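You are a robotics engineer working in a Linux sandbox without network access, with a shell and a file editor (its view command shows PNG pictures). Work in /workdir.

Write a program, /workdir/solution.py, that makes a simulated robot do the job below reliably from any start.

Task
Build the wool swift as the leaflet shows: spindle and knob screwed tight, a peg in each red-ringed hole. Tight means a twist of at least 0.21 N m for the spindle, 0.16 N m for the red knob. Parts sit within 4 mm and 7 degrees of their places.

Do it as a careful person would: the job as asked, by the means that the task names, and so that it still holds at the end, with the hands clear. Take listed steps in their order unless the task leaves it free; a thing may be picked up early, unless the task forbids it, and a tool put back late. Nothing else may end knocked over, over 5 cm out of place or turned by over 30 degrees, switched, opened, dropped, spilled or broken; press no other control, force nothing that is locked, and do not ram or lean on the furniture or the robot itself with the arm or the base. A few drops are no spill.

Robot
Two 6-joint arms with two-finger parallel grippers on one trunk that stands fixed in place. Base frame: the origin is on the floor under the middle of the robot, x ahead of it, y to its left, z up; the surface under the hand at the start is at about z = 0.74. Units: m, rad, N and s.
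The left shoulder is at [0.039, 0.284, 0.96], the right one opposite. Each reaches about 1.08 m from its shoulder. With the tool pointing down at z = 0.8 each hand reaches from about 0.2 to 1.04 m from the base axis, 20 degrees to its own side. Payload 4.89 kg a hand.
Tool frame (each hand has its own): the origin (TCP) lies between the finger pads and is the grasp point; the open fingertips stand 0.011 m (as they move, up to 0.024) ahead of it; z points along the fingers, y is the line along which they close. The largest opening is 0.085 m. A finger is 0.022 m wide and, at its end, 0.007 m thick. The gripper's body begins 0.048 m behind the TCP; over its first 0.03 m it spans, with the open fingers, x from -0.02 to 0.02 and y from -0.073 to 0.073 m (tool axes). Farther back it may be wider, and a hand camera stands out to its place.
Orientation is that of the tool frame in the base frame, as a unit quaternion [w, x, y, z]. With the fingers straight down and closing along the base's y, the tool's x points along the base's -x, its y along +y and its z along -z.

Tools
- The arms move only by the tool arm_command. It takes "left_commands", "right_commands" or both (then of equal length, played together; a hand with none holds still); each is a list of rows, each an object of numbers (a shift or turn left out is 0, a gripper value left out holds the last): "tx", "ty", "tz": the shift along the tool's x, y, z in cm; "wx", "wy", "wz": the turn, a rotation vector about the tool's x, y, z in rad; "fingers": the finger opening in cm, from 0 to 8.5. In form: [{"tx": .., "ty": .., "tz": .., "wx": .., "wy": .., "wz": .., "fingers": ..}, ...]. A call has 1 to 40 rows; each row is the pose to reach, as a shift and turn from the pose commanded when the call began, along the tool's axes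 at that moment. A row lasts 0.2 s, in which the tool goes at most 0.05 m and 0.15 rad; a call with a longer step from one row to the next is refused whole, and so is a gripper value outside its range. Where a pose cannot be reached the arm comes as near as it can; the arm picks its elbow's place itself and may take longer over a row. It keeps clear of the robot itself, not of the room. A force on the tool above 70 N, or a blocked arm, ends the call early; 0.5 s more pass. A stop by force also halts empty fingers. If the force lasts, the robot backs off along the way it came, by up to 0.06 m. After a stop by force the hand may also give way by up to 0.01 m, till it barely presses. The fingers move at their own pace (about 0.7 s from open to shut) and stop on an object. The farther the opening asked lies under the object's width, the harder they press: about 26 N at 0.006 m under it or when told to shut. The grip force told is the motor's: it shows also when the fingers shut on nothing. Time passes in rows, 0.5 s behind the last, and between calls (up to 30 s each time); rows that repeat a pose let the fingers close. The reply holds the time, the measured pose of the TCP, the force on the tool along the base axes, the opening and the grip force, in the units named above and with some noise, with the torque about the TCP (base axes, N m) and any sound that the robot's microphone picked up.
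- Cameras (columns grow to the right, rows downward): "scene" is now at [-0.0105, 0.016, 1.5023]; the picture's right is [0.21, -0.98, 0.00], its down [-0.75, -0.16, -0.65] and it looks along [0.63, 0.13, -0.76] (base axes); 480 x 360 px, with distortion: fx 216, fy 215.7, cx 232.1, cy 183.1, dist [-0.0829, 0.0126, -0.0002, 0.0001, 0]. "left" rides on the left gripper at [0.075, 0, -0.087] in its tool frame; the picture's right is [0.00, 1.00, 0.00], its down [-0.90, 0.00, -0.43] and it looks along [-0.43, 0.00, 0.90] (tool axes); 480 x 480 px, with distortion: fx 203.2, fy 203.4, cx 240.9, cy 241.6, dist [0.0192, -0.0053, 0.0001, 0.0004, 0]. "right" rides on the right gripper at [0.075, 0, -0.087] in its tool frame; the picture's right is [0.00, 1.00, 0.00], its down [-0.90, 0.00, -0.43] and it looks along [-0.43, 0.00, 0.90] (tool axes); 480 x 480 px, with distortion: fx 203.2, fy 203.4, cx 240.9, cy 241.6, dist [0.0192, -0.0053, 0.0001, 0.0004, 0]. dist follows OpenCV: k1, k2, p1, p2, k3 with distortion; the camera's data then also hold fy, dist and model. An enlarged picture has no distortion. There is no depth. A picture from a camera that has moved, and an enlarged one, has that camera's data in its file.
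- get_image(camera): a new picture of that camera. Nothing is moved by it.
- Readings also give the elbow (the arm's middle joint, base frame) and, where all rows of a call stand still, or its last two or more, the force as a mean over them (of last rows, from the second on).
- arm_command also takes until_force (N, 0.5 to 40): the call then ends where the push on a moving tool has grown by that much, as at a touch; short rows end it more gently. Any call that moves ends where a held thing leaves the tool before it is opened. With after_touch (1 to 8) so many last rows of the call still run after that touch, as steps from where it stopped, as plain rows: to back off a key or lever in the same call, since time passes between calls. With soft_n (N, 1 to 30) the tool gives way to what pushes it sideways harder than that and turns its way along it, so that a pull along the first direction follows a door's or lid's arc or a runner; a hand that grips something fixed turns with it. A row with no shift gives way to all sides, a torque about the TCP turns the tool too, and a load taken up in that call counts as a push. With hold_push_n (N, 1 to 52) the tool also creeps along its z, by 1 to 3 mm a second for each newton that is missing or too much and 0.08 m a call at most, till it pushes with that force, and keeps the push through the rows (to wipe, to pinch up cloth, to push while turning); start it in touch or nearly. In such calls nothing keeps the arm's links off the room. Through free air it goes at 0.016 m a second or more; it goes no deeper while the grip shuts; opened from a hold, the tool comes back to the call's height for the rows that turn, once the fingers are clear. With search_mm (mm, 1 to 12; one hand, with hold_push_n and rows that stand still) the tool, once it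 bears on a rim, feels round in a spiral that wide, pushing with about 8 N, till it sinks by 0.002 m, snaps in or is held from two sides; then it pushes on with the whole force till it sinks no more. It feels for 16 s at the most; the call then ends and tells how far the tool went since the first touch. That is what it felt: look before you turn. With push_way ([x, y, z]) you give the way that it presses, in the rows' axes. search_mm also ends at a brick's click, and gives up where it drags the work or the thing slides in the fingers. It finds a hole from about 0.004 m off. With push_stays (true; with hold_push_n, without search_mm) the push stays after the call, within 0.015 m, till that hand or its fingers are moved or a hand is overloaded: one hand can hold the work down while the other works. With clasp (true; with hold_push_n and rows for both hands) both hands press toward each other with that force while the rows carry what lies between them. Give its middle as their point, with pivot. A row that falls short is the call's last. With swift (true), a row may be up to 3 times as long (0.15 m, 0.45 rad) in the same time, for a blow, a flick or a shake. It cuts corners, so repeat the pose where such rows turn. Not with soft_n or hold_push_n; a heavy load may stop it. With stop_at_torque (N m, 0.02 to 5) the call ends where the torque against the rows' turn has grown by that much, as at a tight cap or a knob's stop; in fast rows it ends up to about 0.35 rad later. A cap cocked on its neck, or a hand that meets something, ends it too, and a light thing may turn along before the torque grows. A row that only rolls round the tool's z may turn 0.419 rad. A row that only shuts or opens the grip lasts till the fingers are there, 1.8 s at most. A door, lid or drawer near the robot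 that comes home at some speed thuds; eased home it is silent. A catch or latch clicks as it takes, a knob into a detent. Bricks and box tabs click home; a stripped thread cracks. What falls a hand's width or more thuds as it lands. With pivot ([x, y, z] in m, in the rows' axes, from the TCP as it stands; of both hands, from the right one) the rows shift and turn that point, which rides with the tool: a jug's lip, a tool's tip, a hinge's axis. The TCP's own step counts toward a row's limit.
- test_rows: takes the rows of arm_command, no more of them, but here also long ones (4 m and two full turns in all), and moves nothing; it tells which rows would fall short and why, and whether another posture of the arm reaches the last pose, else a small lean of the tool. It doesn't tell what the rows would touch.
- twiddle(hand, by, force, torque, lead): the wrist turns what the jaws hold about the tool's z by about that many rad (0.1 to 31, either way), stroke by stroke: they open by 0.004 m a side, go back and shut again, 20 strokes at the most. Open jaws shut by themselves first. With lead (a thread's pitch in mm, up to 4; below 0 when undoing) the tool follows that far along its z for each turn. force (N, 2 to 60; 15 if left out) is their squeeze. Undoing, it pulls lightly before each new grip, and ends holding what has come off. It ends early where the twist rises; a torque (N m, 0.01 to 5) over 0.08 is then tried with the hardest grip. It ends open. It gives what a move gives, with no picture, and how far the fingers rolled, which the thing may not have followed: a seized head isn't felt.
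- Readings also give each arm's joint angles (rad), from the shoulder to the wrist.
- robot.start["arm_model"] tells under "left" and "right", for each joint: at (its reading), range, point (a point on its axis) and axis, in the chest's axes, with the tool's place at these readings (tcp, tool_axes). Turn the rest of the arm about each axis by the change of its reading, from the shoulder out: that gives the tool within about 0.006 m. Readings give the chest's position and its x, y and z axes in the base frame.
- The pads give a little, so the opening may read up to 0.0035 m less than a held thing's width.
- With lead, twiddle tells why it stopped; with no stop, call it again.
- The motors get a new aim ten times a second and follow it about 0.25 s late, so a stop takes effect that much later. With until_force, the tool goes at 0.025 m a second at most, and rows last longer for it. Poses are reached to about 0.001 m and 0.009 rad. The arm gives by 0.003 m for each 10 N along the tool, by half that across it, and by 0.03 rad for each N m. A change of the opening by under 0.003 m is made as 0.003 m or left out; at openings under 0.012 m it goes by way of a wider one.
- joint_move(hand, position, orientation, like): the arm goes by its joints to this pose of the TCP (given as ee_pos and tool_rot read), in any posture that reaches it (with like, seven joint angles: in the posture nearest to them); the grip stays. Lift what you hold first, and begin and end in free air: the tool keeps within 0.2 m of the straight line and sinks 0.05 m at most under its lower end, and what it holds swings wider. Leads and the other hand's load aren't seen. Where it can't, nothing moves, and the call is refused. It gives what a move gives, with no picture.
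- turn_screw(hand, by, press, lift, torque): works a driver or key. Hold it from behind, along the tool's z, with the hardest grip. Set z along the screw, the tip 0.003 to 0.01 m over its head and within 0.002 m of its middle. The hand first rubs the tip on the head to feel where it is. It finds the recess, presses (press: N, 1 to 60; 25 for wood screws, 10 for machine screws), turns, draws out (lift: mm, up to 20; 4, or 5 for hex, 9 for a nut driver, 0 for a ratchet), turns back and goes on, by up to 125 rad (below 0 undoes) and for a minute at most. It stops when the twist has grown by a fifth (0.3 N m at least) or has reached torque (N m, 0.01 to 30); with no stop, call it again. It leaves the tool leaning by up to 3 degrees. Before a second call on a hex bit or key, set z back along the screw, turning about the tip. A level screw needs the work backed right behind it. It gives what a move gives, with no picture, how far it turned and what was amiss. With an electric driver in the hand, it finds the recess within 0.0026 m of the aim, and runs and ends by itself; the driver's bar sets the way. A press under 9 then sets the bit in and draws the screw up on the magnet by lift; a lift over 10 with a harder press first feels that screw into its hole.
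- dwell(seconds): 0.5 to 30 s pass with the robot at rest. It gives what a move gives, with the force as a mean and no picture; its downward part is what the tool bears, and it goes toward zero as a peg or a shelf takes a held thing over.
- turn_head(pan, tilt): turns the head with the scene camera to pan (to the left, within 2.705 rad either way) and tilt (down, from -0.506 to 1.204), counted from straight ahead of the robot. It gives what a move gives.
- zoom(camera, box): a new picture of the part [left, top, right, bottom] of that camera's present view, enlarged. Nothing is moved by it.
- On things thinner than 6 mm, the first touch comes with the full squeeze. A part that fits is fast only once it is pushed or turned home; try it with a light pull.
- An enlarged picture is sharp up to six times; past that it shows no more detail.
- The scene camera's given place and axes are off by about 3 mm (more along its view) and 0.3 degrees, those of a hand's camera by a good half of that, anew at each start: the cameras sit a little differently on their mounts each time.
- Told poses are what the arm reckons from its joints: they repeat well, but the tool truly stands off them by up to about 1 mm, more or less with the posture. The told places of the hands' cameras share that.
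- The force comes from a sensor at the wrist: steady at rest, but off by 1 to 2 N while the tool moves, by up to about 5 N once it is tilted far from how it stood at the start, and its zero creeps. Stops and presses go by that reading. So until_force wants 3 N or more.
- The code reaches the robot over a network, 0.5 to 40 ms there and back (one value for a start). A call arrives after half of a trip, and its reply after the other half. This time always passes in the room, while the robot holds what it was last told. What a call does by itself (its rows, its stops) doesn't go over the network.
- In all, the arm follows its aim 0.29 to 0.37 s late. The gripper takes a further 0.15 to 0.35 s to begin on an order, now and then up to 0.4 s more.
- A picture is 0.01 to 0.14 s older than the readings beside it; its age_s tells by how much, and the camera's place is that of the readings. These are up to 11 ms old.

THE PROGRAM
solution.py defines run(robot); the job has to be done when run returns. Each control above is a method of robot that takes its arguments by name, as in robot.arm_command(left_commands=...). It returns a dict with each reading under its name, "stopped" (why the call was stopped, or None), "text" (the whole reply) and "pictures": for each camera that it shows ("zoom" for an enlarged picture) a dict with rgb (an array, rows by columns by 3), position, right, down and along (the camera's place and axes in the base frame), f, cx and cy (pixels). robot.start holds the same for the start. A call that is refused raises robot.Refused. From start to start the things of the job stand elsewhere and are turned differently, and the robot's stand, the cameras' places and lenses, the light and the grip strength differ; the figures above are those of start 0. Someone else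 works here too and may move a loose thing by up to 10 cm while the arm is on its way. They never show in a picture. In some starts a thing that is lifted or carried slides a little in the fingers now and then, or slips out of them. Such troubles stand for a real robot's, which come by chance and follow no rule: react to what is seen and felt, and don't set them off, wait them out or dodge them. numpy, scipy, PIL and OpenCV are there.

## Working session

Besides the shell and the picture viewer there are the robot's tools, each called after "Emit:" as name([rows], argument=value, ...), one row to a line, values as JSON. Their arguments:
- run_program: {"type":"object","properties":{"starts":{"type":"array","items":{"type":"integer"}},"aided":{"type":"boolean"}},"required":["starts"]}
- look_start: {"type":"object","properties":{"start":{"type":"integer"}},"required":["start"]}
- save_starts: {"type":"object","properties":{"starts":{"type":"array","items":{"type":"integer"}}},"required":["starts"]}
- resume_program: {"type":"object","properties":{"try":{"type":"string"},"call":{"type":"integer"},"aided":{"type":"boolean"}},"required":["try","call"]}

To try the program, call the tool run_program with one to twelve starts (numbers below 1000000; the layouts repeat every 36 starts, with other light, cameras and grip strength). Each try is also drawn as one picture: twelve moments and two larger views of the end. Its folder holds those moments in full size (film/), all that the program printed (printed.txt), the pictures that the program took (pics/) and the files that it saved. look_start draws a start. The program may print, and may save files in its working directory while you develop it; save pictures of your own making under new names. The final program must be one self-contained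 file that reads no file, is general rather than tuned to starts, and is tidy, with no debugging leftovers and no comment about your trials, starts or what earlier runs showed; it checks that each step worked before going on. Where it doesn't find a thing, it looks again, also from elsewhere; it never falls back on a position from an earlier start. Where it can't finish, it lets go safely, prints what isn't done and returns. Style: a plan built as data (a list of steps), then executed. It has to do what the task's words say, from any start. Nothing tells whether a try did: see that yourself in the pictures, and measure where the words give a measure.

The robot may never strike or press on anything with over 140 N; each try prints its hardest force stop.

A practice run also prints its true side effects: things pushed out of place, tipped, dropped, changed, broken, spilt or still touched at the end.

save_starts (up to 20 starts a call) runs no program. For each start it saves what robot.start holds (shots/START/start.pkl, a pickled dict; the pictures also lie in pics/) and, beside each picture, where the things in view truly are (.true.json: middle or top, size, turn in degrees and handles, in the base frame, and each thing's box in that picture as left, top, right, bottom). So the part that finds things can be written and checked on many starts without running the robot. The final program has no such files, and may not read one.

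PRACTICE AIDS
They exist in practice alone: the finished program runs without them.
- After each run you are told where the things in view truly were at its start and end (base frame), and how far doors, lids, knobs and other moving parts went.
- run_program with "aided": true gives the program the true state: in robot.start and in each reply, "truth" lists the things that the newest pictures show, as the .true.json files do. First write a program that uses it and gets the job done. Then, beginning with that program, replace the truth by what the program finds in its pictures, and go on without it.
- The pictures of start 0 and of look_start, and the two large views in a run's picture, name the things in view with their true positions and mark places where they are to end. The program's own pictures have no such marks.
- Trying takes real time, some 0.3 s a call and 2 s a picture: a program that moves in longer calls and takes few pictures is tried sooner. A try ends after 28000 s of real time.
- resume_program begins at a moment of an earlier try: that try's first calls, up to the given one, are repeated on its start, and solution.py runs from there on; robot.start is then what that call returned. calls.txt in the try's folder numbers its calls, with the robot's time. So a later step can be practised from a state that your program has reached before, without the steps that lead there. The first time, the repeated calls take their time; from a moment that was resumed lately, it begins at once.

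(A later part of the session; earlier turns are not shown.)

```bash
cd /workdir && cat src/a_geometry.py src/b_models.py
```

```text
"""Builds the wool swift of the leaflet with two arms and their hand cameras.

Every part has a small model. A survey finds the parts roughly, and before each grasp and each
fit the model's edges are matched to a close picture. The leaflet's steps are listed in PLAN.
"""
import functools
import itertools
from dataclasses import dataclass, field

import cv2
import numpy as np
from scipy.optimize import linprog
from scipy.spatial.transform import Rotation

MM = 0.001
DEG = np.pi / 180
TABLE = 0.74
X, Y, Z = np.eye(3)


class Trouble(Exception):
    """A step did not go as it should."""


def succeeds(action, *arguments):
    try:
        action(*arguments)
    except Trouble as trouble:
        print(f"Trouble: {trouble}.")
        return False
    return True


# ---------------------------------------------------------------- poses and solids

def frame(place=(0, 0, 0), turn=(0, 0, 0)):
    """A 4 x 4 pose from a place and a rotation vector."""
    pose = np.eye(4)
    pose[:3, :3] = cv2.Rodrigues(np.array(turn, float))[0]
    pose[:3, 3] = place
    return pose


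def spin(turn):
    return frame(turn=turn)


def inverse(pose):
    back = np.eye(4)
    back[:3, :3] = pose[:3, :3].T
    back[:3, 3] = -pose[:3, :3].T @ pose[:3, 3]
    return back


def carry(pose, points):
    """Points of a frame, given in the frame that holds its pose."""
    return np.asarray(points) @ pose[:3, :3].T + pose[:3, 3]


def raised(pose, height):
    return frame(Z * height) @ pose


def turned_about(pose, centre, turn):
    return frame(centre, turn) @ frame(-np.asarray(centre)) @ pose


def turn_of(pose):
    return Rotation.from_matrix(pose[:3, :3]).as_rotvec()


def unit(vector):
    return vector / np.maximum(np.linalg.norm(vector, axis=-1, keepdims=True), 1e-12)


def swing(start, end):
    """The shortest turn from one direction to another."""
    axis = np.cross(start, end)
    return unit(axis) * np.arctan2(np.linalg.norm(axis), np.dot(start, end))


def angle_between(first, second):
    return float(np.arctan2(np.linalg.norm(np.cross(first, second)), np.dot(first, second)))


def wrapped(angle, period=2 * np.pi):
    return (angle + period / 2) % period - period / 2


def bearing(vector):
    return float(np.arctan2(vector[1], vector[0]))


def gap(first, second):
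    """The distance between the origins of two poses."""
    return float(np.linalg.norm(first[:3, 3] - second[:3, 3]))


def level_directions(step=15):
    return [spin(Z * angle * DEG)[:3, 0] for angle in range(0, 360, step)]


def spread(low, high, step):
    return np.linspace(low, high, max(2, int(np.ceil(abs(high - low) / step)) + 1))


def crowding(distance, least, enough):
    """Zero with enough room, rising to one at the least that will do, and infinite below that."""
    return np.inf if distance < least else max(0.0, (enough - distance) / (enough - least))


def cheapest(options, judge, patience=np.inf):
    """The best of (cost, option) pairs. A slow judge turns an option into (further cost, result)."""
    best, choice = np.inf, None
    for cost, option in sorted(options, key=lambda pair: pair[0]):
        if cost >= best or patience <= 0:
            break
        further, result = judge(option)
        patience -= np.isfinite(further)
        if cost + further < best:
            best, choice = cost + further, result
    return best, choice


@dataclass
class Solid:
    """A box, or a cylinder along its own z, with these half sizes."""
    pose: np.ndarray
    half: np.ndarray
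    is_round: bool = False

    def moved(self, pose):
        return Solid(pose @ self.pose, self.half, self.is_round)

    def local(self, points):
        return (points - self.pose[:3, 3]) @ self.pose[:3, :3]

    def distance(self, points):
        """The signed distance of each point from the surface."""
        local = np.abs(self.local(points))
        if self.is_round:
            over = np.stack([np.hypot(local[..., 0], local[..., 1]), local[..., 2]], -1) - self.half[1:]
        else:
            over = local - self.half
        return np.linalg.norm(np.maximum(over, 0), axis=-1) + np.minimum(over.max(-1), 0)

    def hides(self, eye, points, margin):
        """Which points this solid, grown by a margin, hides from the eye."""
        start = self.local(eye)
        way = self.local(points) - start
        way[np.abs(way) < 1e-9] = 1e-9
        half = np.maximum(self.half + margin, 1e-5)
        ends = np.stack([(-half - start) / way, (half - start) / way])
        enter, leave = ends.min(0).max(-1), ends.max(0).min(-1)
        if self.is_round:
            square = (way[:, :2] ** 2).sum(-1)
            middle = -(way[:, :2] @ start[:2]) / square
            chord = np.sqrt(np.maximum(middle ** 2 - (start[:2] @ start[:2] - half[0] ** 2) / square, 0))
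            enter, leave = np.maximum(enter, middle - chord), np.minimum(leave, middle + chord)
        return np.maximum(enter, 0) < np.minimum(leave, 1)

    def skin(self, step):
        """Points spread over the surface."""
        axes = [spread(-half, half, step) for half in self.half]
        if self.is_round:
            angles = spread(0, 2 * np.pi, step / self.half[0])[1:]
            points = [(self.half[0] * np.cos(a), self.half[0] * np.sin(a), z) for a in angles for z in axes[2]]
            points += [(0, 0, -self.half[2]), (0, 0, self.half[2])]
        else:
            grid = np.stack(np.meshgrid(*axes), -1).reshape(-1, 3)
            points = grid[(np.abs(grid) > self.half - 1e-9).any(-1)]
        return carry(self.pose, points)


def block(xs, ys, zs):
    """A box from its spans in mm."""
    spans = np.array([xs, ys, zs]) * MM
    return Solid(frame(spans.mean(1)), np.abs(spans[:, 1] - spans[:, 0]) / 2)


def drum(radius, low, high):
    """A cylinder round the z axis from its measures in mm."""
    return Solid(frame(Z * (low + high) / 2 * MM), np.array([radius, radius, (high - low) / 2]) * MM, True)


def clearance(points, solids, enough=0.05):
    """The least distance from the points to the solids, counted up to what is enough."""
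    low, high = points.min(0), points.max(0)
    middle, radius = (low + high) / 2, np.linalg.norm(high - low) / 2
    least = enough
    for solid in solids:
        if np.linalg.norm(solid.pose[:3, 3] - middle) - np.linalg.norm(solid.half) - radius < least:
            least = min(least, float(solid.distance(points).min()))
    return least


# ---------------------------------------------------------------- the parts' and the hand's shapes

@dataclass
class Shape:
    """What a thing fills and shows. Edges are short strokes: (middle, half span) pairs."""
    solids: list
    strokes: list = field(default_factory=list)
    barrels: list = field(default_factory=list)

    def line(self, start, end, step=6):
        start, end = np.array(start, float), np.array(end, float)
        count = int(np.ceil(np.linalg.norm(end - start) / step))
        span = (end - start) / count
        self.strokes += [np.array([start + span * (i + 0.5), span / 2]) * MM for i in range(count)]

    def circle(self, radius, z, x=0, count=None):
        count = count or int(np.clip(radius * 3, 16, 48))
        angles = np.arange(2 * count + 1) * np.pi / count
        rim = np.stack([x + radius * np.cos(angles), radius * np.sin(angles), np.full_like(angles, z)], -1) * MM
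        self.strokes += [np.array([rim[i], (rim[i + 1] - rim[i - 1]) / 2]) for i in range(1, 2 * count, 2)]

    def edges(self, eye):
        """All strokes, with the outlines of the round sections as seen from the eye."""
        outline = Shape([])
        for radius, low, high in self.barrels:
            opening = np.arccos(min(1.0, radius * MM / max(np.hypot(*eye[:2]), 1e-6)))
            for angle in bearing(eye) + np.array([opening, -opening]):
                x, y = radius * np.cos(angle), radius * np.sin(angle)
                outline.line((x, y, low), (x, y, high), step=2.5)
        return np.array(self.strokes + outline.strokes)

    def skin(self):
        return np.vstack([solid.skin(6 * MM) for solid in self.solids])


def bar_shape(length, width, height, notch_up, peg_holes=()):
    """A bar with a half-lap notch and a bore in its middle. The origin is the bar's middle."""
    x, y, z, notch = length / 2, width / 2, height / 2, width / 2 + 0.9
    shape = Shape([block((notch, x), (-y, y), (-z, z)), block((-x, -notch), (-y, y), (-z, z)),
                   block((-notch - 1, notch + 1), (-y, y), (-z, 0) if notch_up else (0, z))])
    open_z = z if notch_up else -z
    for side in (1, -1):
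        shape.line((-x, side * y, -open_z), (x, side * y, -open_z))
        shape.line((-notch, side * y, 0), (notch, side * y, 0))
        shape.line((side * notch, -y, open_z), (side * notch, y, open_z), step=5)
        for level in (z, -z):
            shape.line((side * x, -y, level), (side * x, y, level), step=3)
        for end in (1, -1):
            shape.line((end * notch, side * y, open_z), (end * x, side * y, open_z))
        for along in peg_holes:
            shape.circle(5.4, z, side * along, count=12)
            if along == RED_RING:
                shape.circle(13.0, z, side * along)
    shape.circle(4.25, 0 if notch_up else z, count=20)
    return shape


def notch_shape():
    """The two edges that show on top of a foot only if its notch is up."""
    shape = Shape([])
    for x in (-23.4, 23.4):
        shape.line((x, -19, 13), (x, 19, 13), step=9)
    return shape


def ring_shape(radius, height):
    shape = Shape([drum(radius, -height / 2, height / 2)], barrels=[(radius, -height / 2, height / 2)])
    shape.circle(radius, height / 2)
    shape.circle(radius, -height / 2)
    shape.circle(5.7, height / 2)
    return shape


def spindle_shape():
    """The origin is the middle of the thumb wheel; z runs along the long shaft."""
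    shape = Shape([drum(3.7, -27.4, -6), drum(16, -6, 6), drum(15, -7, 7), drum(4, 6, 77)],
                  barrels=[(3.6, -26, -8), (16, -6, 6), (4, 8, 67), (3.6, 68, 76)])
    for radius, z in ((16, 6), (16, -6), (15, 7), (15, -7), (3, 78), (3.6, -27.5)):
        shape.circle(radius, z, count=32 if radius > 10 else 16)
    return shape


def knob_shape():
    shape = Shape([drum(15.4, -12.5, 1), drum(14.4, 1, 8.5), drum(7, 8.5, 12.5)])
    for radius, z in ((16.1, -12.5), (15.3, 8.5), (5, -12.5)):
        shape.circle(radius, z)
    return shape


def peg_shape():
    """The origin is the middle of the shoulder that rests on the arm; the head is up."""
    shape = Shape([drum(5, -15, 0), drum(8.5, 0, 5), drum(7, 5, 73), drum(9.5, 73, 80), drum(5, 80, 85)],
                  barrels=[(5, -14, -1), (8.5, 0, 5), (7, 11, 66), (9.5, 73, 80)])
    for radius, z in ((8.5, 0), (9.5, 80), (5, -14.5)):
        shape.circle(radius, z)
    return shape


def board_shape():
    shape = Shape([block((-65, 65), (-160, 160), (-12, 12))])
    corners = [(65, 160), (-65, 160), (-65, -160), (65, -160)]
    for z in (12, -12):
        for start, end in zip(corners, corners[1:] + corners[:1]):
            shape.line((*start, z), (*end, z))
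    return shape


def leaflet_shape():
    """A card that leans back along +x. The origin is the middle of its lower edge."""
    slope = np.array([0.58, 0, 0.815])
    shape = Shape([Solid(frame(slope * 163 * MM + X * 3 * MM, swing(Z, slope)), np.array([2, 210, 163]) * MM),
                   block((25, 190), (-210, 210), (0, 25))])
    shape.line((0, -210, 2), (0, 210, 2))
    for y in (-210, 210):
        shape.line((0, y, 2), slope * 80 + (0, y, 2), step=3)
    return shape


def tip_reach(opening):
    """How far the fingertips stand ahead of the TCP."""
    return float(np.interp(opening / MM, (20, 36, 45, 60, 70, 85), (24, 22.9, 21.7, 18.8, 16, 10.8))) * MM


def hand_solids(opening):
    """The gripper, its camera and the wrist in the tool frame."""
    half, tip = opening / MM / 2, tip_reach(opening) / MM
    solids = [block((-17, 17), (-17, 17), (-60, -48)), block((-17, 17), (-40, 40), (-100, -60)),
              block((-53, -30), (-16, 16), (-120, -80)), drum(40, -142, -95), drum(45, -290, -142)]
    for side in (1, -1):
        solids += [block((-11, 11), (side * half, side * (half + 7)), (tip - 7, tip)),
                   block((-11, 11), (side * half, side * (half + 13.5)), (tip - 38, tip - 6.5)),
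                   block((-15, 15), (side * (half + 1), side * (half + 32)), (tip - 56, tip - 38))]
        links = [((half + 7, tip - 43), (12.7, -76), 19.5), ((half + 26, tip - 50), (63, -62 - half * 0.66), 17.5)]
        for start, end, width in links:
            start, end = (np.array([0, side * y, z]) * MM for y, z in (start, end))
            solids.append(Solid(frame((start + end) / 2, swing(Z, unit(start - end))),
                                np.array([width * MM, 6 * MM, np.linalg.norm(end - start) / 2 + 5 * MM])))
    return solids


@functools.cache
def hand_skin(opening_mm):
    solids = hand_solids(opening_mm * MM) + [CAMERA_BODY]
    return np.vstack([solid.skin(12 * MM if solid.is_round else 6 * MM) for solid in solids])


CAMERA_BODY = block((66, 102), (-22, 22), (-116, -78))
RED_RING = 150
PEG_HOLES = (80, 115, RED_RING, 180)

# Colours as spans of log(red / green), log(blue / green) and brightness.
GREEN = ((-0.45, -0.08), (-0.35, -0.05), (0.1, 0.9))
BROWN = ((0.17, 0.70), (-0.70, -0.05), (0.1, 0.72))
CREAM = ((0.00, 0.14), (-0.32, -0.07), (0.6, 1.1))
PINE = ((0.04, 0.28), (-0.55, -0.12), (0.45, 1.1))
BRASS = ((0.03, 0.35), (-1.20, -0.25), (0.3, 1.1))
RED = ((0.55, 2.50), (-0.25, 0.20), (0.0, 0.7))
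WHITE = ((-0.04, 0.05), (-0.06, 0.04), (0.7, 1.1))
STEEL = ((-0.32, 0.10), (-0.10, 0.28), (0.05, 1.1))


@dataclass
class Hold:
    """Where the pads may take a part, in mm: how high on its axis, its width there, how far the tips
    may pass that point, how far along a bar, and whether they close along the axis."""
    height: float
    width: float
    depth: float
    aside: float = 0.0
    on_faces: bool = False
    cost: float = 0.0

    @property
    def opening(self):
        return (self.width + 14) * MM


@dataclass(eq=False)
class Kind:
    """A sort of thing: its shape, its colour at some spots, its ways to rest on a flat top and to be held."""
    shape: Shape
    colour: tuple
    spots: np.ndarray
    rests: list
    holds: list = field(default_factory=list)
    is_round: bool = False
    period: float = np.pi
    has_tip: bool = False

    @property
    def radius(self):
        return float(np.linalg.norm(np.array(self.shape.strokes)[:, 0], axis=-1).max())

    def period_at(self, pose):
        """After what turn about the vertical the thing looks the same; zero if after any."""
        return self.period if is_upright(pose) else 2 * np.pi


def is_upright(pose):
    return abs(pose[2, 2]) > 0.9


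def spots(xs, ys, zs):
    return np.array(list(itertools.product(xs, ys, zs)), float) * MM


def resting(height, lean=0.0):
    return frame(Z * height * MM, Y * lean * DEG)


def bar_kind(length, width, height, notch_up, colour, peg_holes=()):
    along = [x for x in np.linspace(-length / 2 + 6, length / 2 - 6, 14) if abs(abs(x) - RED_RING) > 14 and abs(x) > 28]
    depth = height / 2 - 2
    holds = [Hold(0, width, depth, width / 2 + 15), Hold(0, width, depth, -width / 2 - 15, cost=0.7),
             Hold(0, width, depth, width / 2 + 35, cost=1.5)]
    return Kind(bar_shape(length, width, height, notch_up, peg_holes), colour,
                spots(along, (-width / 3.2, width / 3.2), [height / 2]), [resting(height / 2)], holds)


def ring_kind(radius, height, colour):
    middle = (radius + 6) / 2 / np.sqrt(2)
    return Kind(ring_shape(radius, height), colour, spots((-middle, middle), (-middle, middle), [height / 4]),
                [resting(height / 2), resting(radius, 90)], [Hold(0, 2 * radius, 8)], True, 0.0)


FOOT_BELOW = bar_kind(260, 45, 26, True, GREEN)
FOOT_ABOVE = bar_kind(260, 45, 26, False, GREEN)
ARM_BELOW = bar_kind(400, 36, 18, True, BROWN, PEG_HOLES)
ARM_ABOVE = bar_kind(400, 36, 18, False, CREAM, PEG_HOLES)
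SPACER = ring_kind(19, 22, BROWN)
BEARING = ring_kind(21, 9, WHITE)
COLLAR = ring_kind(13, 9, BRASS)
KNOB = Kind(knob_shape(), RED, spots((-7, 7), (-7, 7), [4]), [resting(12.5), resting(16, 90), resting(12.5, 180)],
            [Hold(-4, 34, 6)], True, 0.0)
WHEEL = Hold(0, 32, 12)
SHAFT = Hold(27, 8, 6)
SPINDLE = Kind(spindle_shape(), STEEL, spots([0], [0], (-15, 0, 20, 40, 60)), [resting(16.8, 99.8)],
               [SHAFT, WHEEL, Hold(0, 14, -5.5, on_faces=True, cost=0.8)], True, 0.0, True)
PEG = Kind(peg_shape(), CREAM, spots([0], [0], (5, 20, 35, 50, 65, 77)), [resting(8.5, 89.2)],
           [Hold(76, 19, 15), Hold(40, 14, 6)], True, 0.0, True)
BOARD = Kind(board_shape(), PINE, spots((-55, 0, 55), range(-150, 151, 50), [12]), [resting(12)])
LEAFLET = Kind(leaflet_shape(), WHITE, spots([5], range(-200, 201, 25), [7]), [resting(0)], period=2 * np.pi)
```

```bash
cd /workdir && cat src/c_vision.py src/d_search.py
```

```text
# ---------------------------------------------------------------- pictures and edge matching

MATCHED, WELL_MATCHED = 0.55, 0.78


class Picture:
    """One picture with its camera's pose, corrected once its mount is known, and the solids of the hand that took it."""

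    def __init__(self, data, correction, hand):
        self.told = frame(data["position"])
        self.told[:3, :3] = np.stack([data["right"], data["down"], data["along"]], -1)
        self.pose = self.told if correction is None else self.told @ correction
        self.doubt = twists_of(np.eye(4), (0, 0, 8 if correction is None else 0))
        self.focal = float(data["f"])
        self.centre = np.array([data["cx"], data["cy"]], float)
        self.rgb = cv2.GaussianBlur(np.asarray(data["rgb"], np.float32) / 255, (0, 0), 0.8)
        self.hand = hand

    @property
    def eye(self):
        return self.pose[:3, 3]

    def pixels(self, points):
        local = carry(inverse(self.pose), points)
        return self.focal * local[..., :2] / np.maximum(local[..., 2:], 1e-3) + self.centre

    def colours(self, pixels):
        maps = pixels.reshape(len(pixels), -1, 2).astype(np.float32)
        found = cv2.remap(self.rgb, maps, None, cv2.INTER_LINEAR, borderMode=cv2.BORDER_REPLICATE)
        return found.reshape(*pixels.shape[:-1], 3)

    def shows(self, points, own=(), others=()):
        """Which points lie in the picture, hidden neither by their own thing nor by anything else."""
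        pixels = self.pixels(points)
        shown = ((pixels > 3) & (pixels < np.array(self.rgb.shape[1::-1]) - 4)).all(-1)
        nearer = points + 2 * MM * unit(self.eye - points)
        for solids, margin, ends in ((own, -0.25 * MM, points), (others, 0.8 * MM, nearer), (self.hand, 1.5 * MM, points)):
            for solid in solids:
                shown[shown] &= ~solid.hides(self.eye, ends[shown], margin)
        return shown


class EdgeProfiles:
    """How strongly a picture changes across each visible stroke of a model, near where it is expected."""

    def __init__(self, picture, bodies, others, reach):
        own = [solid.moved(pose) for shape, pose in bodies for solid in shape.solids]
        points, spans = [], []
        for shape, pose in bodies:
            strokes = shape.edges(carry(inverse(pose), picture.eye))
            points.append(carry(pose, strokes[:, 0]))
            spans.append(strokes[:, 1] @ pose[:3, :3].T)
        points, spans = np.vstack(points), np.vstack(spans)
        shown = picture.shows(points, own, others)
        self.picture, self.points = picture, points[shown]
        self.pixels = picture.pixels(self.points)
        along = picture.pixels(self.points + spans[shown]) - self.pixels
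        self.normals = unit(along)[:, ::-1] * (1, -1)
        self.scale = picture.focal / np.linalg.norm(self.points - picture.eye, axis=-1)
        self.half = int(min(reach * self.scale.max(initial=0), 150)) + 4
        self.strength = np.zeros((len(self.points), 2 * self.half + 1), np.float32)
        if len(self.points):
            across = np.arange(-self.half - 1, self.half + 2)[None, :, None, None] * self.normals[:, None, None]
            taps = np.linspace(-0.8, 0.8, 5)[None, None, :, None] * along[:, None, None]
            colour = picture.colours(self.pixels[:, None, None] + across + taps).mean(2)
            self.strength = np.linalg.norm(colour[:, 2:] - colour[:, :-2], axis=-1) / 2

    def shifts(self, twists, centre):
        """Pixels by which each stroke moves along its normal, for each small motion about a centre."""
        moves = twists[:, None, :3] + np.cross(twists[:, None, 3:], self.points - centre)
        moved = self.picture.pixels(self.points + moves * 0.01)
        return ((moved - self.pixels) * self.normals).sum(-1).T / 0.01

    def votes(self, shifts, slack):
        """For each column of shifts, the summed edge evidence within some slack of the shifted strokes."""
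        evidence = self.strength / (self.strength + 0.03)
        width = 2 * int(round(slack * np.median(self.scale))) + 1
        evidence = cv2.blur(cv2.dilate(evidence, np.ones((1, width), np.uint8)), (width, 1))
        columns = np.clip(np.rint(shifts).astype(int) + self.half, 0, 2 * self.half)
        return np.take_along_axis(evidence, columns, 1).sum(0)

    def nearest(self, slack):
        """The offset in pixels of the best edge near each stroke, and the trust in it."""
        strength = self.strength
        offsets = np.arange(1 - self.half, self.half)
        left, middle, right = strength[:, :-2], strength[:, 1:-1], strength[:, 2:]
        width = np.maximum(slack * self.scale, 1.2)[:, None]
        merit = (middle >= left) * (middle > right) * middle / (middle + 0.02) * np.exp(-0.5 * (offsets / width) ** 2)
        rows, best = np.arange(len(merit)), merit.argmax(1)
        left, middle, right = left[rows, best], middle[rows, best], right[rows, best]
        fraction = np.clip((right - left) / np.maximum(2 * (2 * middle - left - right), 1e-6), -0.5, 0.5)
        return offsets[best] + fraction, merit[rows, best]


def twists_of(axes, shift=(0, 0, 0), turn=(0, 0, 0)):
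    """Motions along and about the axes of a pose, by these mm and degrees; those of size zero are left out."""
    rows = [np.r_[axis * size * MM, 0, 0, 0] for axis, size in zip(axes[:3, :3].T, shift) if size]
    rows += [np.r_[0, 0, 0, axis * size * DEG] for axis, size in zip(axes[:3, :3].T, turn) if size]
    return np.array(rows).reshape(-1, 6)


def motion(twist, centre):
    return frame(centre + twist[:3], twist[3:]) @ frame(-centre)


@dataclass
class Match:
    """The motion that brings a model onto the picture's edges, and the share of strokes that found one,
    taken for the motion that they pin down worst."""
    motion: np.ndarray
    support: float
    strokes: int


def match(pictures, bodies, others, centre, wide, fine):
    """Fits rigidly joined bodies: a search over the wide motions, then least squares over all motions."""
    points = np.vstack([carry(pose, np.array(shape.strokes)[:, 0]) for shape, pose in bodies]) - centre
    travels = np.linalg.norm(wide[:, None, :3] + np.cross(wide[:, None, 3:], points), axis=-1).max(-1)
    fineness, shares = (20, (1.0, 0.22)) if len(wide) < 5 else (6, (1.0, 0.5, 0.25, 0.12))

    def profiles(moved, reach):
        placed = [(shape, moved @ pose) for shape, pose in bodies]
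        found = [EdgeProfiles(picture, placed, others, reach) for picture in pictures]
        return [each for each in found if len(each.points)]

    moved = np.eye(4)
    for share in shares:
        slack = max(share * travels.max() / fineness, 0.15 * MM)
        steps = [spread(-share, share, 2.001 * slack / travel) for travel in travels]
        grid = np.stack(np.meshgrid(*steps), -1).reshape(-1, len(wide))
        views = profiles(moved, share * travels.sum())
        if not views:
            return Match(np.eye(4), 0.0, 0)
        votes = sum(view.votes(view.shifts(wide, carry(moved, centre)) @ grid.T, slack) for view in views)
        best = grid[np.argmax(votes * (1 - 0.01 * (grid ** 2).sum(-1)))]
        moved = motion(best @ wide, carry(moved, centre)) @ moved

    twists = np.vstack([wide, fine])
    total = np.zeros(len(twists))
    for slack in (0.9, 0.6, 0.4, 0.3, 0.3):
        views = profiles(moved, (slack + 0.5) * 2 * MM)
        if not views:
            return Match(np.eye(4), 0.0, 0)
        shifts = np.vstack([view.shifts(twists, carry(moved, centre)) for view in views])
        offsets, trust = np.hstack([view.nearest(slack * MM) for view in views])
        weighted = shifts.T * trust / 1.5 ** 2
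        step = np.linalg.solve(weighted @ shifts + np.eye(len(twists)), weighted @ offsets - total)
        total += step
        moved = motion(step @ twists, carry(moved, centre)) @ moved
    trust = np.hstack([view.nearest(0.5 * MM)[1] for view in views])
    telling = np.c_[np.ones(len(trust)), shifts[:, :len(wide)] ** 2]
    return Match(moved, float(((trust > 0.25) @ telling / (telling.sum(0) + 1e-9)).min()), len(trust))


def best_of(matches):
    """The best of some matches, taken in the order of their likelihood; a good one ends the choice."""
    best = None
    for found in matches:
        if best is None or found.support > best.support + 0.08:
            best = found
        if best.support > WELL_MATCHED:
            break
    return best


def mount_correction(pictures, shape, pose, others):
    """How the camera truly sits, from pictures of one resting part taken with the hand turned differently."""
    mount_sizes, part_twists = ((2.5, 2.5, 2.5), (0.25, 0.25, 0.25)), twists_of(np.eye(4), (9, 9, 0.3), (0, 0, 3))
    lying = twists_of(np.eye(4), (10, 10, 8), (0, 0, 2))
    centre = pose[:3, 3]
    rows, offsets, trusts, correction = [], [], [], inverse(pictures[0].told) @ pictures[0].pose
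    for picture in pictures:
        found = match([picture], [(shape, pose)], others, centre, lying, twists_of(np.eye(4), turn=(0.3, 0.3, 0)))
        if found.support < MATCHED:
            continue
        view = EdgeProfiles(picture, [(shape, found.motion @ pose)], others, MM)
        offset, trust = view.nearest(0.3 * MM)
        expected = picture.pixels(carry(inverse(found.motion), view.points))
        offsets.append(offset + ((view.pixels - expected) * view.normals).sum(-1))
        trusts.append(trust)
        rows.append(np.hstack([-view.shifts(twists_of(picture.pose, *mount_sizes), picture.eye),
                               view.shifts(part_twists, centre)]))
    if len(rows) < 3:
        raise Trouble("too few good pictures to check the camera's mount")
    shifts, offsets = np.vstack(rows), np.hstack(offsets)
    weighted = shifts.T * np.hstack(trusts) / 3.0 ** 2
    step = np.linalg.solve(weighted @ shifts + np.eye(shifts.shape[1]), weighted @ offsets)
    if np.average((shifts @ step - offsets) ** 2, weights=np.hstack(trusts)) > 2.5 ** 2:
        raise Trouble("the pictures for checking the camera's mount disagree")
    return correction @ motion(step[:6] @ twists_of(np.eye(4), *mount_sizes), np.zeros(3))


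# ---------------------------------------------------------------- finding things anywhere on the table

HEIGHT_PLAY = twists_of(np.eye(4), (0, 0, 0.5))


def likeness(rgb, colour):
    """How well colours agree with a colour's spans, from 0 to 1."""
    red, green, blue = np.moveaxis(rgb + 0.02, -1, 0)
    miss = 0.0
    for value, (low, high), soft in zip((np.log(red / green), np.log(blue / green), green), colour, (0.05, 0.04, 0.12)):
        miss = miss + ((value - np.clip(value, low, high)) / soft) ** 2
    return np.exp(-miss)


def colour_share(pictures, kind, pose, others=()):
    """How well the visible spots of a thing show its colour."""
    points = carry(pose, kind.spots)
    found = [likeness(picture.colours(picture.pixels(points)[None])[0], kind.colour)[picture.shows(points, (), others)]
             for picture in pictures]
    found = np.hstack(found)
    return float(found.mean()) if len(found) else 0.5


class TopView:
    """Pictures merged into a view from above of one level: its colours and its edges in eight directions."""
    CELL = 3 * MM
    LOW, HIGH = np.array([0.15, -0.66]), np.array([1.2, 1.08])

    def __init__(self, pictures, height):
        cells = np.rint((self.HIGH - self.LOW) / self.CELL).astype(int)
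        xs, ys = (low + (np.arange(2 * count) - 0.5) * self.CELL / 2 for low, count in zip(self.LOW, cells))
        fine = np.stack([*np.meshgrid(xs, ys, indexing="ij"), np.full((len(xs), len(ys)), height)], -1)
        self.steepness = np.zeros(cells, np.float32)
        self.rgb = np.zeros((*cells, 3), np.float32)
        self.edges = np.zeros((8, *cells), np.float32)
        for picture in pictures:
            self.add(picture, fine, tuple(cells[::-1]))

    def add(self, picture, fine, size):
        sparse = fine[2::4, 2::4]
        shown = picture.shows(sparse.reshape(-1, 3)).reshape(sparse.shape[:2]).astype(np.uint8)
        steepness = cv2.erode(shown, np.ones((3, 3), np.uint8)) * unit(picture.eye - sparse)[..., 2]
        steepness = cv2.resize(steepness.astype(np.float32), size, interpolation=cv2.INTER_NEAREST)
        better = steepness > self.steepness
        rgb = picture.colours(picture.pixels(fine))
        down, across = (cv2.Sobel(rgb, cv2.CV_32F, *order) / 8 for order in ((0, 1), (1, 0)))
        xx, yy, xy = (down ** 2).sum(-1), (across ** 2).sum(-1), (down * across).sum(-1)
        size_of_change = np.sqrt(np.hypot(xx - yy, 2 * xy))
        direction = np.arctan2(2 * xy, xx - yy) / 2
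        for index in range(8):
            agreement = np.maximum(np.cos(2 * (direction - index * np.pi / 8)), 0) ** 2
            evidence = cv2.dilate(agreement * size_of_change / (size_of_change + 0.04), np.ones((3, 3), np.uint8))
            self.edges[index][better] = cv2.resize(evidence, size, interpolation=cv2.INTER_AREA)[better]
        self.rgb[better] = cv2.resize(rgb, size, interpolation=cv2.INTER_AREA)[better]
        self.steepness = np.maximum(self.steepness, steepness)

    def blank(self, points):
        """Gives the surroundings of these points the colour of no part."""
        cells = np.clip(np.rint((points[:, :2] - self.LOW) / self.CELL).astype(int), 0, np.array(self.steepness.shape) - 1)
        taken = np.zeros(self.steepness.shape, np.uint8)
        taken[tuple(cells.T)] = 1
        self.rgb[cv2.dilate(taken, np.ones((5, 5), np.uint8)) > 0] = (0, 0, 1)

    def candidates(self, kind, rest):
        """The most likely poses of a thing that rests so, best first."""
        eye = carry(inverse(rest), Z * 9.0)
        strokes = kind.shape.edges(eye)
        for solid in kind.shape.solids:
            strokes = strokes[~solid.hides(eye, strokes[:, 0], -0.3 * MM)]
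        heights = carry(rest, strokes[:, 0])[:, 2]
        strokes = strokes[np.abs(heights - level_of(kind, rest)) < 11 * MM]
        strokes = strokes[np.linspace(0, len(strokes) - 1, min(len(strokes), 70)).astype(int)]
        rim = int(kind.radius / self.CELL) + 3
        layers = np.pad(np.vstack([self.edges, likeness(self.rgb, kind.colour)[None].astype(np.float32)]),
                        ((0, 0), (rim, rim), (rim, rim)))
        rows, columns = self.steepness.shape

        def mean_under(points, layer_numbers):
            total = np.zeros((rows, columns), np.float32)
            for (row, column), layer in zip(np.rint(points[:, :2] / self.CELL).astype(int) + rim, layer_numbers):
                total += layers[layer, row:row + rows, column:column + columns]
            return total / len(points)

        best, best_yaw = np.zeros((2, rows, columns), np.float32)
        for yaw in spread(0, kind.period_at(rest), 5 * MM / kind.radius)[:-1]:
            pose = spin(Z * yaw) @ rest
            spans = strokes[:, 1] @ pose[:3, :3].T
            directions = np.rint(np.arctan2(spans[:, 1], spans[:, 0]) / (np.pi / 8) + 4).astype(int) % 8
            score = (mean_under(carry(pose, strokes[:, 0]), directions)
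                     * (0.15 + mean_under(carry(pose, kind.spots), itertools.repeat(8))))
            best_yaw[score > best] = yaw
            best = np.maximum(best, score)
        for _ in range(80):
            row, column = np.unravel_index(best.argmax(), best.shape)
            yield frame((*(self.LOW + self.CELL * np.array([row, column])), 0), Z * best_yaw[row, column]) @ rest
            cv2.circle(best, (int(column), int(row)), max(4, int(0.3 * kind.radius / self.CELL)), 0.0, -1)

    def table_edges(self):
        """Where the blue top ends toward the robot, to the right and to the left."""
        red, _, blue = np.moveaxis(self.rgb + 0.02, -1, 0)
        blueness = np.log(blue / red)
        xs, ys = (low + self.CELL * np.arange(count) for low, count in zip(self.LOW, red.shape))
        seen = (self.steepness > 0) & (ys > -0.3) & (ys < 0.7)
        rows = np.flatnonzero((seen.sum(1) > 100) & (xs < 0.6))
        by_row = np.array([np.median(blueness[row, seen[row]]) for row in rows])
        strong = [i for i in range(3, len(rows) - 5)
                  if np.median(by_row[i:i + 5]) - np.median(by_row[max(i - 5, 0):i]) > 0.07]
        front = rows[strong[0] + np.argmax(np.diff(by_row)[strong[0] - 1:strong[0] + 5]) if strong else 3]
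        by_column = np.sort(np.where(self.steepness > 0, blueness, -1)[front:], 0)[-40]
        on_top = ys[by_column > np.median(by_column) - 0.12]
        return xs[front], on_top[0], on_top[-1]


def level_of(kind, rest):
    """The height at which a resting thing shows its outline best."""
    return float(carry(rest, kind.spots)[:, 2].mean())


def lengthwise(pose):
    """The bearing of a resting thing's long axis."""
    return bearing(pose[:3, 0] if is_upright(pose) else pose[:3, 2])


def flat_twists(kind, pose, reach, turn=None):
    """The motions left to a thing that rests on a top: along it and, unless it is an upright ring, about its normal."""
    turn = turn or min(reach * MM / kind.radius, kind.period_at(pose) / 2, 23 * DEG) / DEG
    return twists_of(spin(Z * lengthwise(pose)), (reach, reach, 0), (0, 0, turn))


def loose_twists(kind, pose, reach):
    """All motions of a thing that may lie askew, each moving its outline by up to so many mm."""
    points = np.array(kind.shape.strokes)[:, 0]
    turns = [reach * MM / np.linalg.norm(np.cross(points, axis), axis=-1).max() / DEG for axis in (X, Y, Z)]
    return twists_of(pose, (reach, reach, reach), np.minimum(turns, 25) * (1, 1, not kind.is_round))


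def shows_notch(pictures, pose, others):
    """Whether a foot has a notch on top; None if that is hidden."""
    views = [EdgeProfiles(picture, [(notch_shape(), pose)], others, 2 * MM) for picture in pictures]
    edges = np.hstack([view.strength.max(1) for view in views])
    return np.median(edges) > 0.028 if len(edges) > 3 else None


def shows_bore(picture, pose):
    """Whether the knob has a dark bore in its upper face."""
    face = carry(pose, Z * np.sign(pose[2, 2]) * 12 * MM)
    middle, ring = (np.median(picture.colours(picture.pixels(face + radius * np.array(level_directions(45)))[None])[..., 0])
                    for radius in (1.5 * MM, 8 * MM))
    return middle < 0.6 * ring


def side_agrees(pictures, kind, pose, others=()):
    """The two feet look the same but for the notch on top, and the knob's two ends but for the bore."""
    if kind is KNOB and is_upright(pose):
        return shows_bore(pictures[0], pose) == (pose[2, 2] < 0)
    if kind in (FOOT_BELOW, FOOT_ABOVE):
        return shows_notch(pictures, pose, others) in (None, kind is FOOT_BELOW)
    return True


def looks_right(picture, part, found, others):
    """Whether a match shows the part and not something like it. Glare may hide the colour of one that fits well."""
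    look = ([picture], part.kind, found.motion @ part.pose, others)
    return side_agrees(*look) and (found.support > WELL_MATCHED or colour_share(*look) > 0.3)


def refit(pictures, kind, pose, reach, others=()):
    """The merit and the pose of a resting thing, fitted within so many mm of a guess."""
    near = [picture for picture in pictures if picture.shows(carry(pose, kind.spots)).any()]
    if not near:
        return 0.0, pose
    if kind.is_round:
        near = [max(near, key=lambda picture: picture.shows(carry(pose, kind.spots)).sum() + unit(picture.eye - pose[:3, 3])[2])]
    found = match(near, [(kind.shape, pose)], others, pose[:3, 3], flat_twists(kind, pose, reach), HEIGHT_PLAY)
    fitted = found.motion @ pose
    merit = found.support * colour_share(near, kind, fitted, others) * side_agrees(near, kind, fitted, others)
    return merit, raised(fitted, pose[2, 3] - fitted[2, 3])
```

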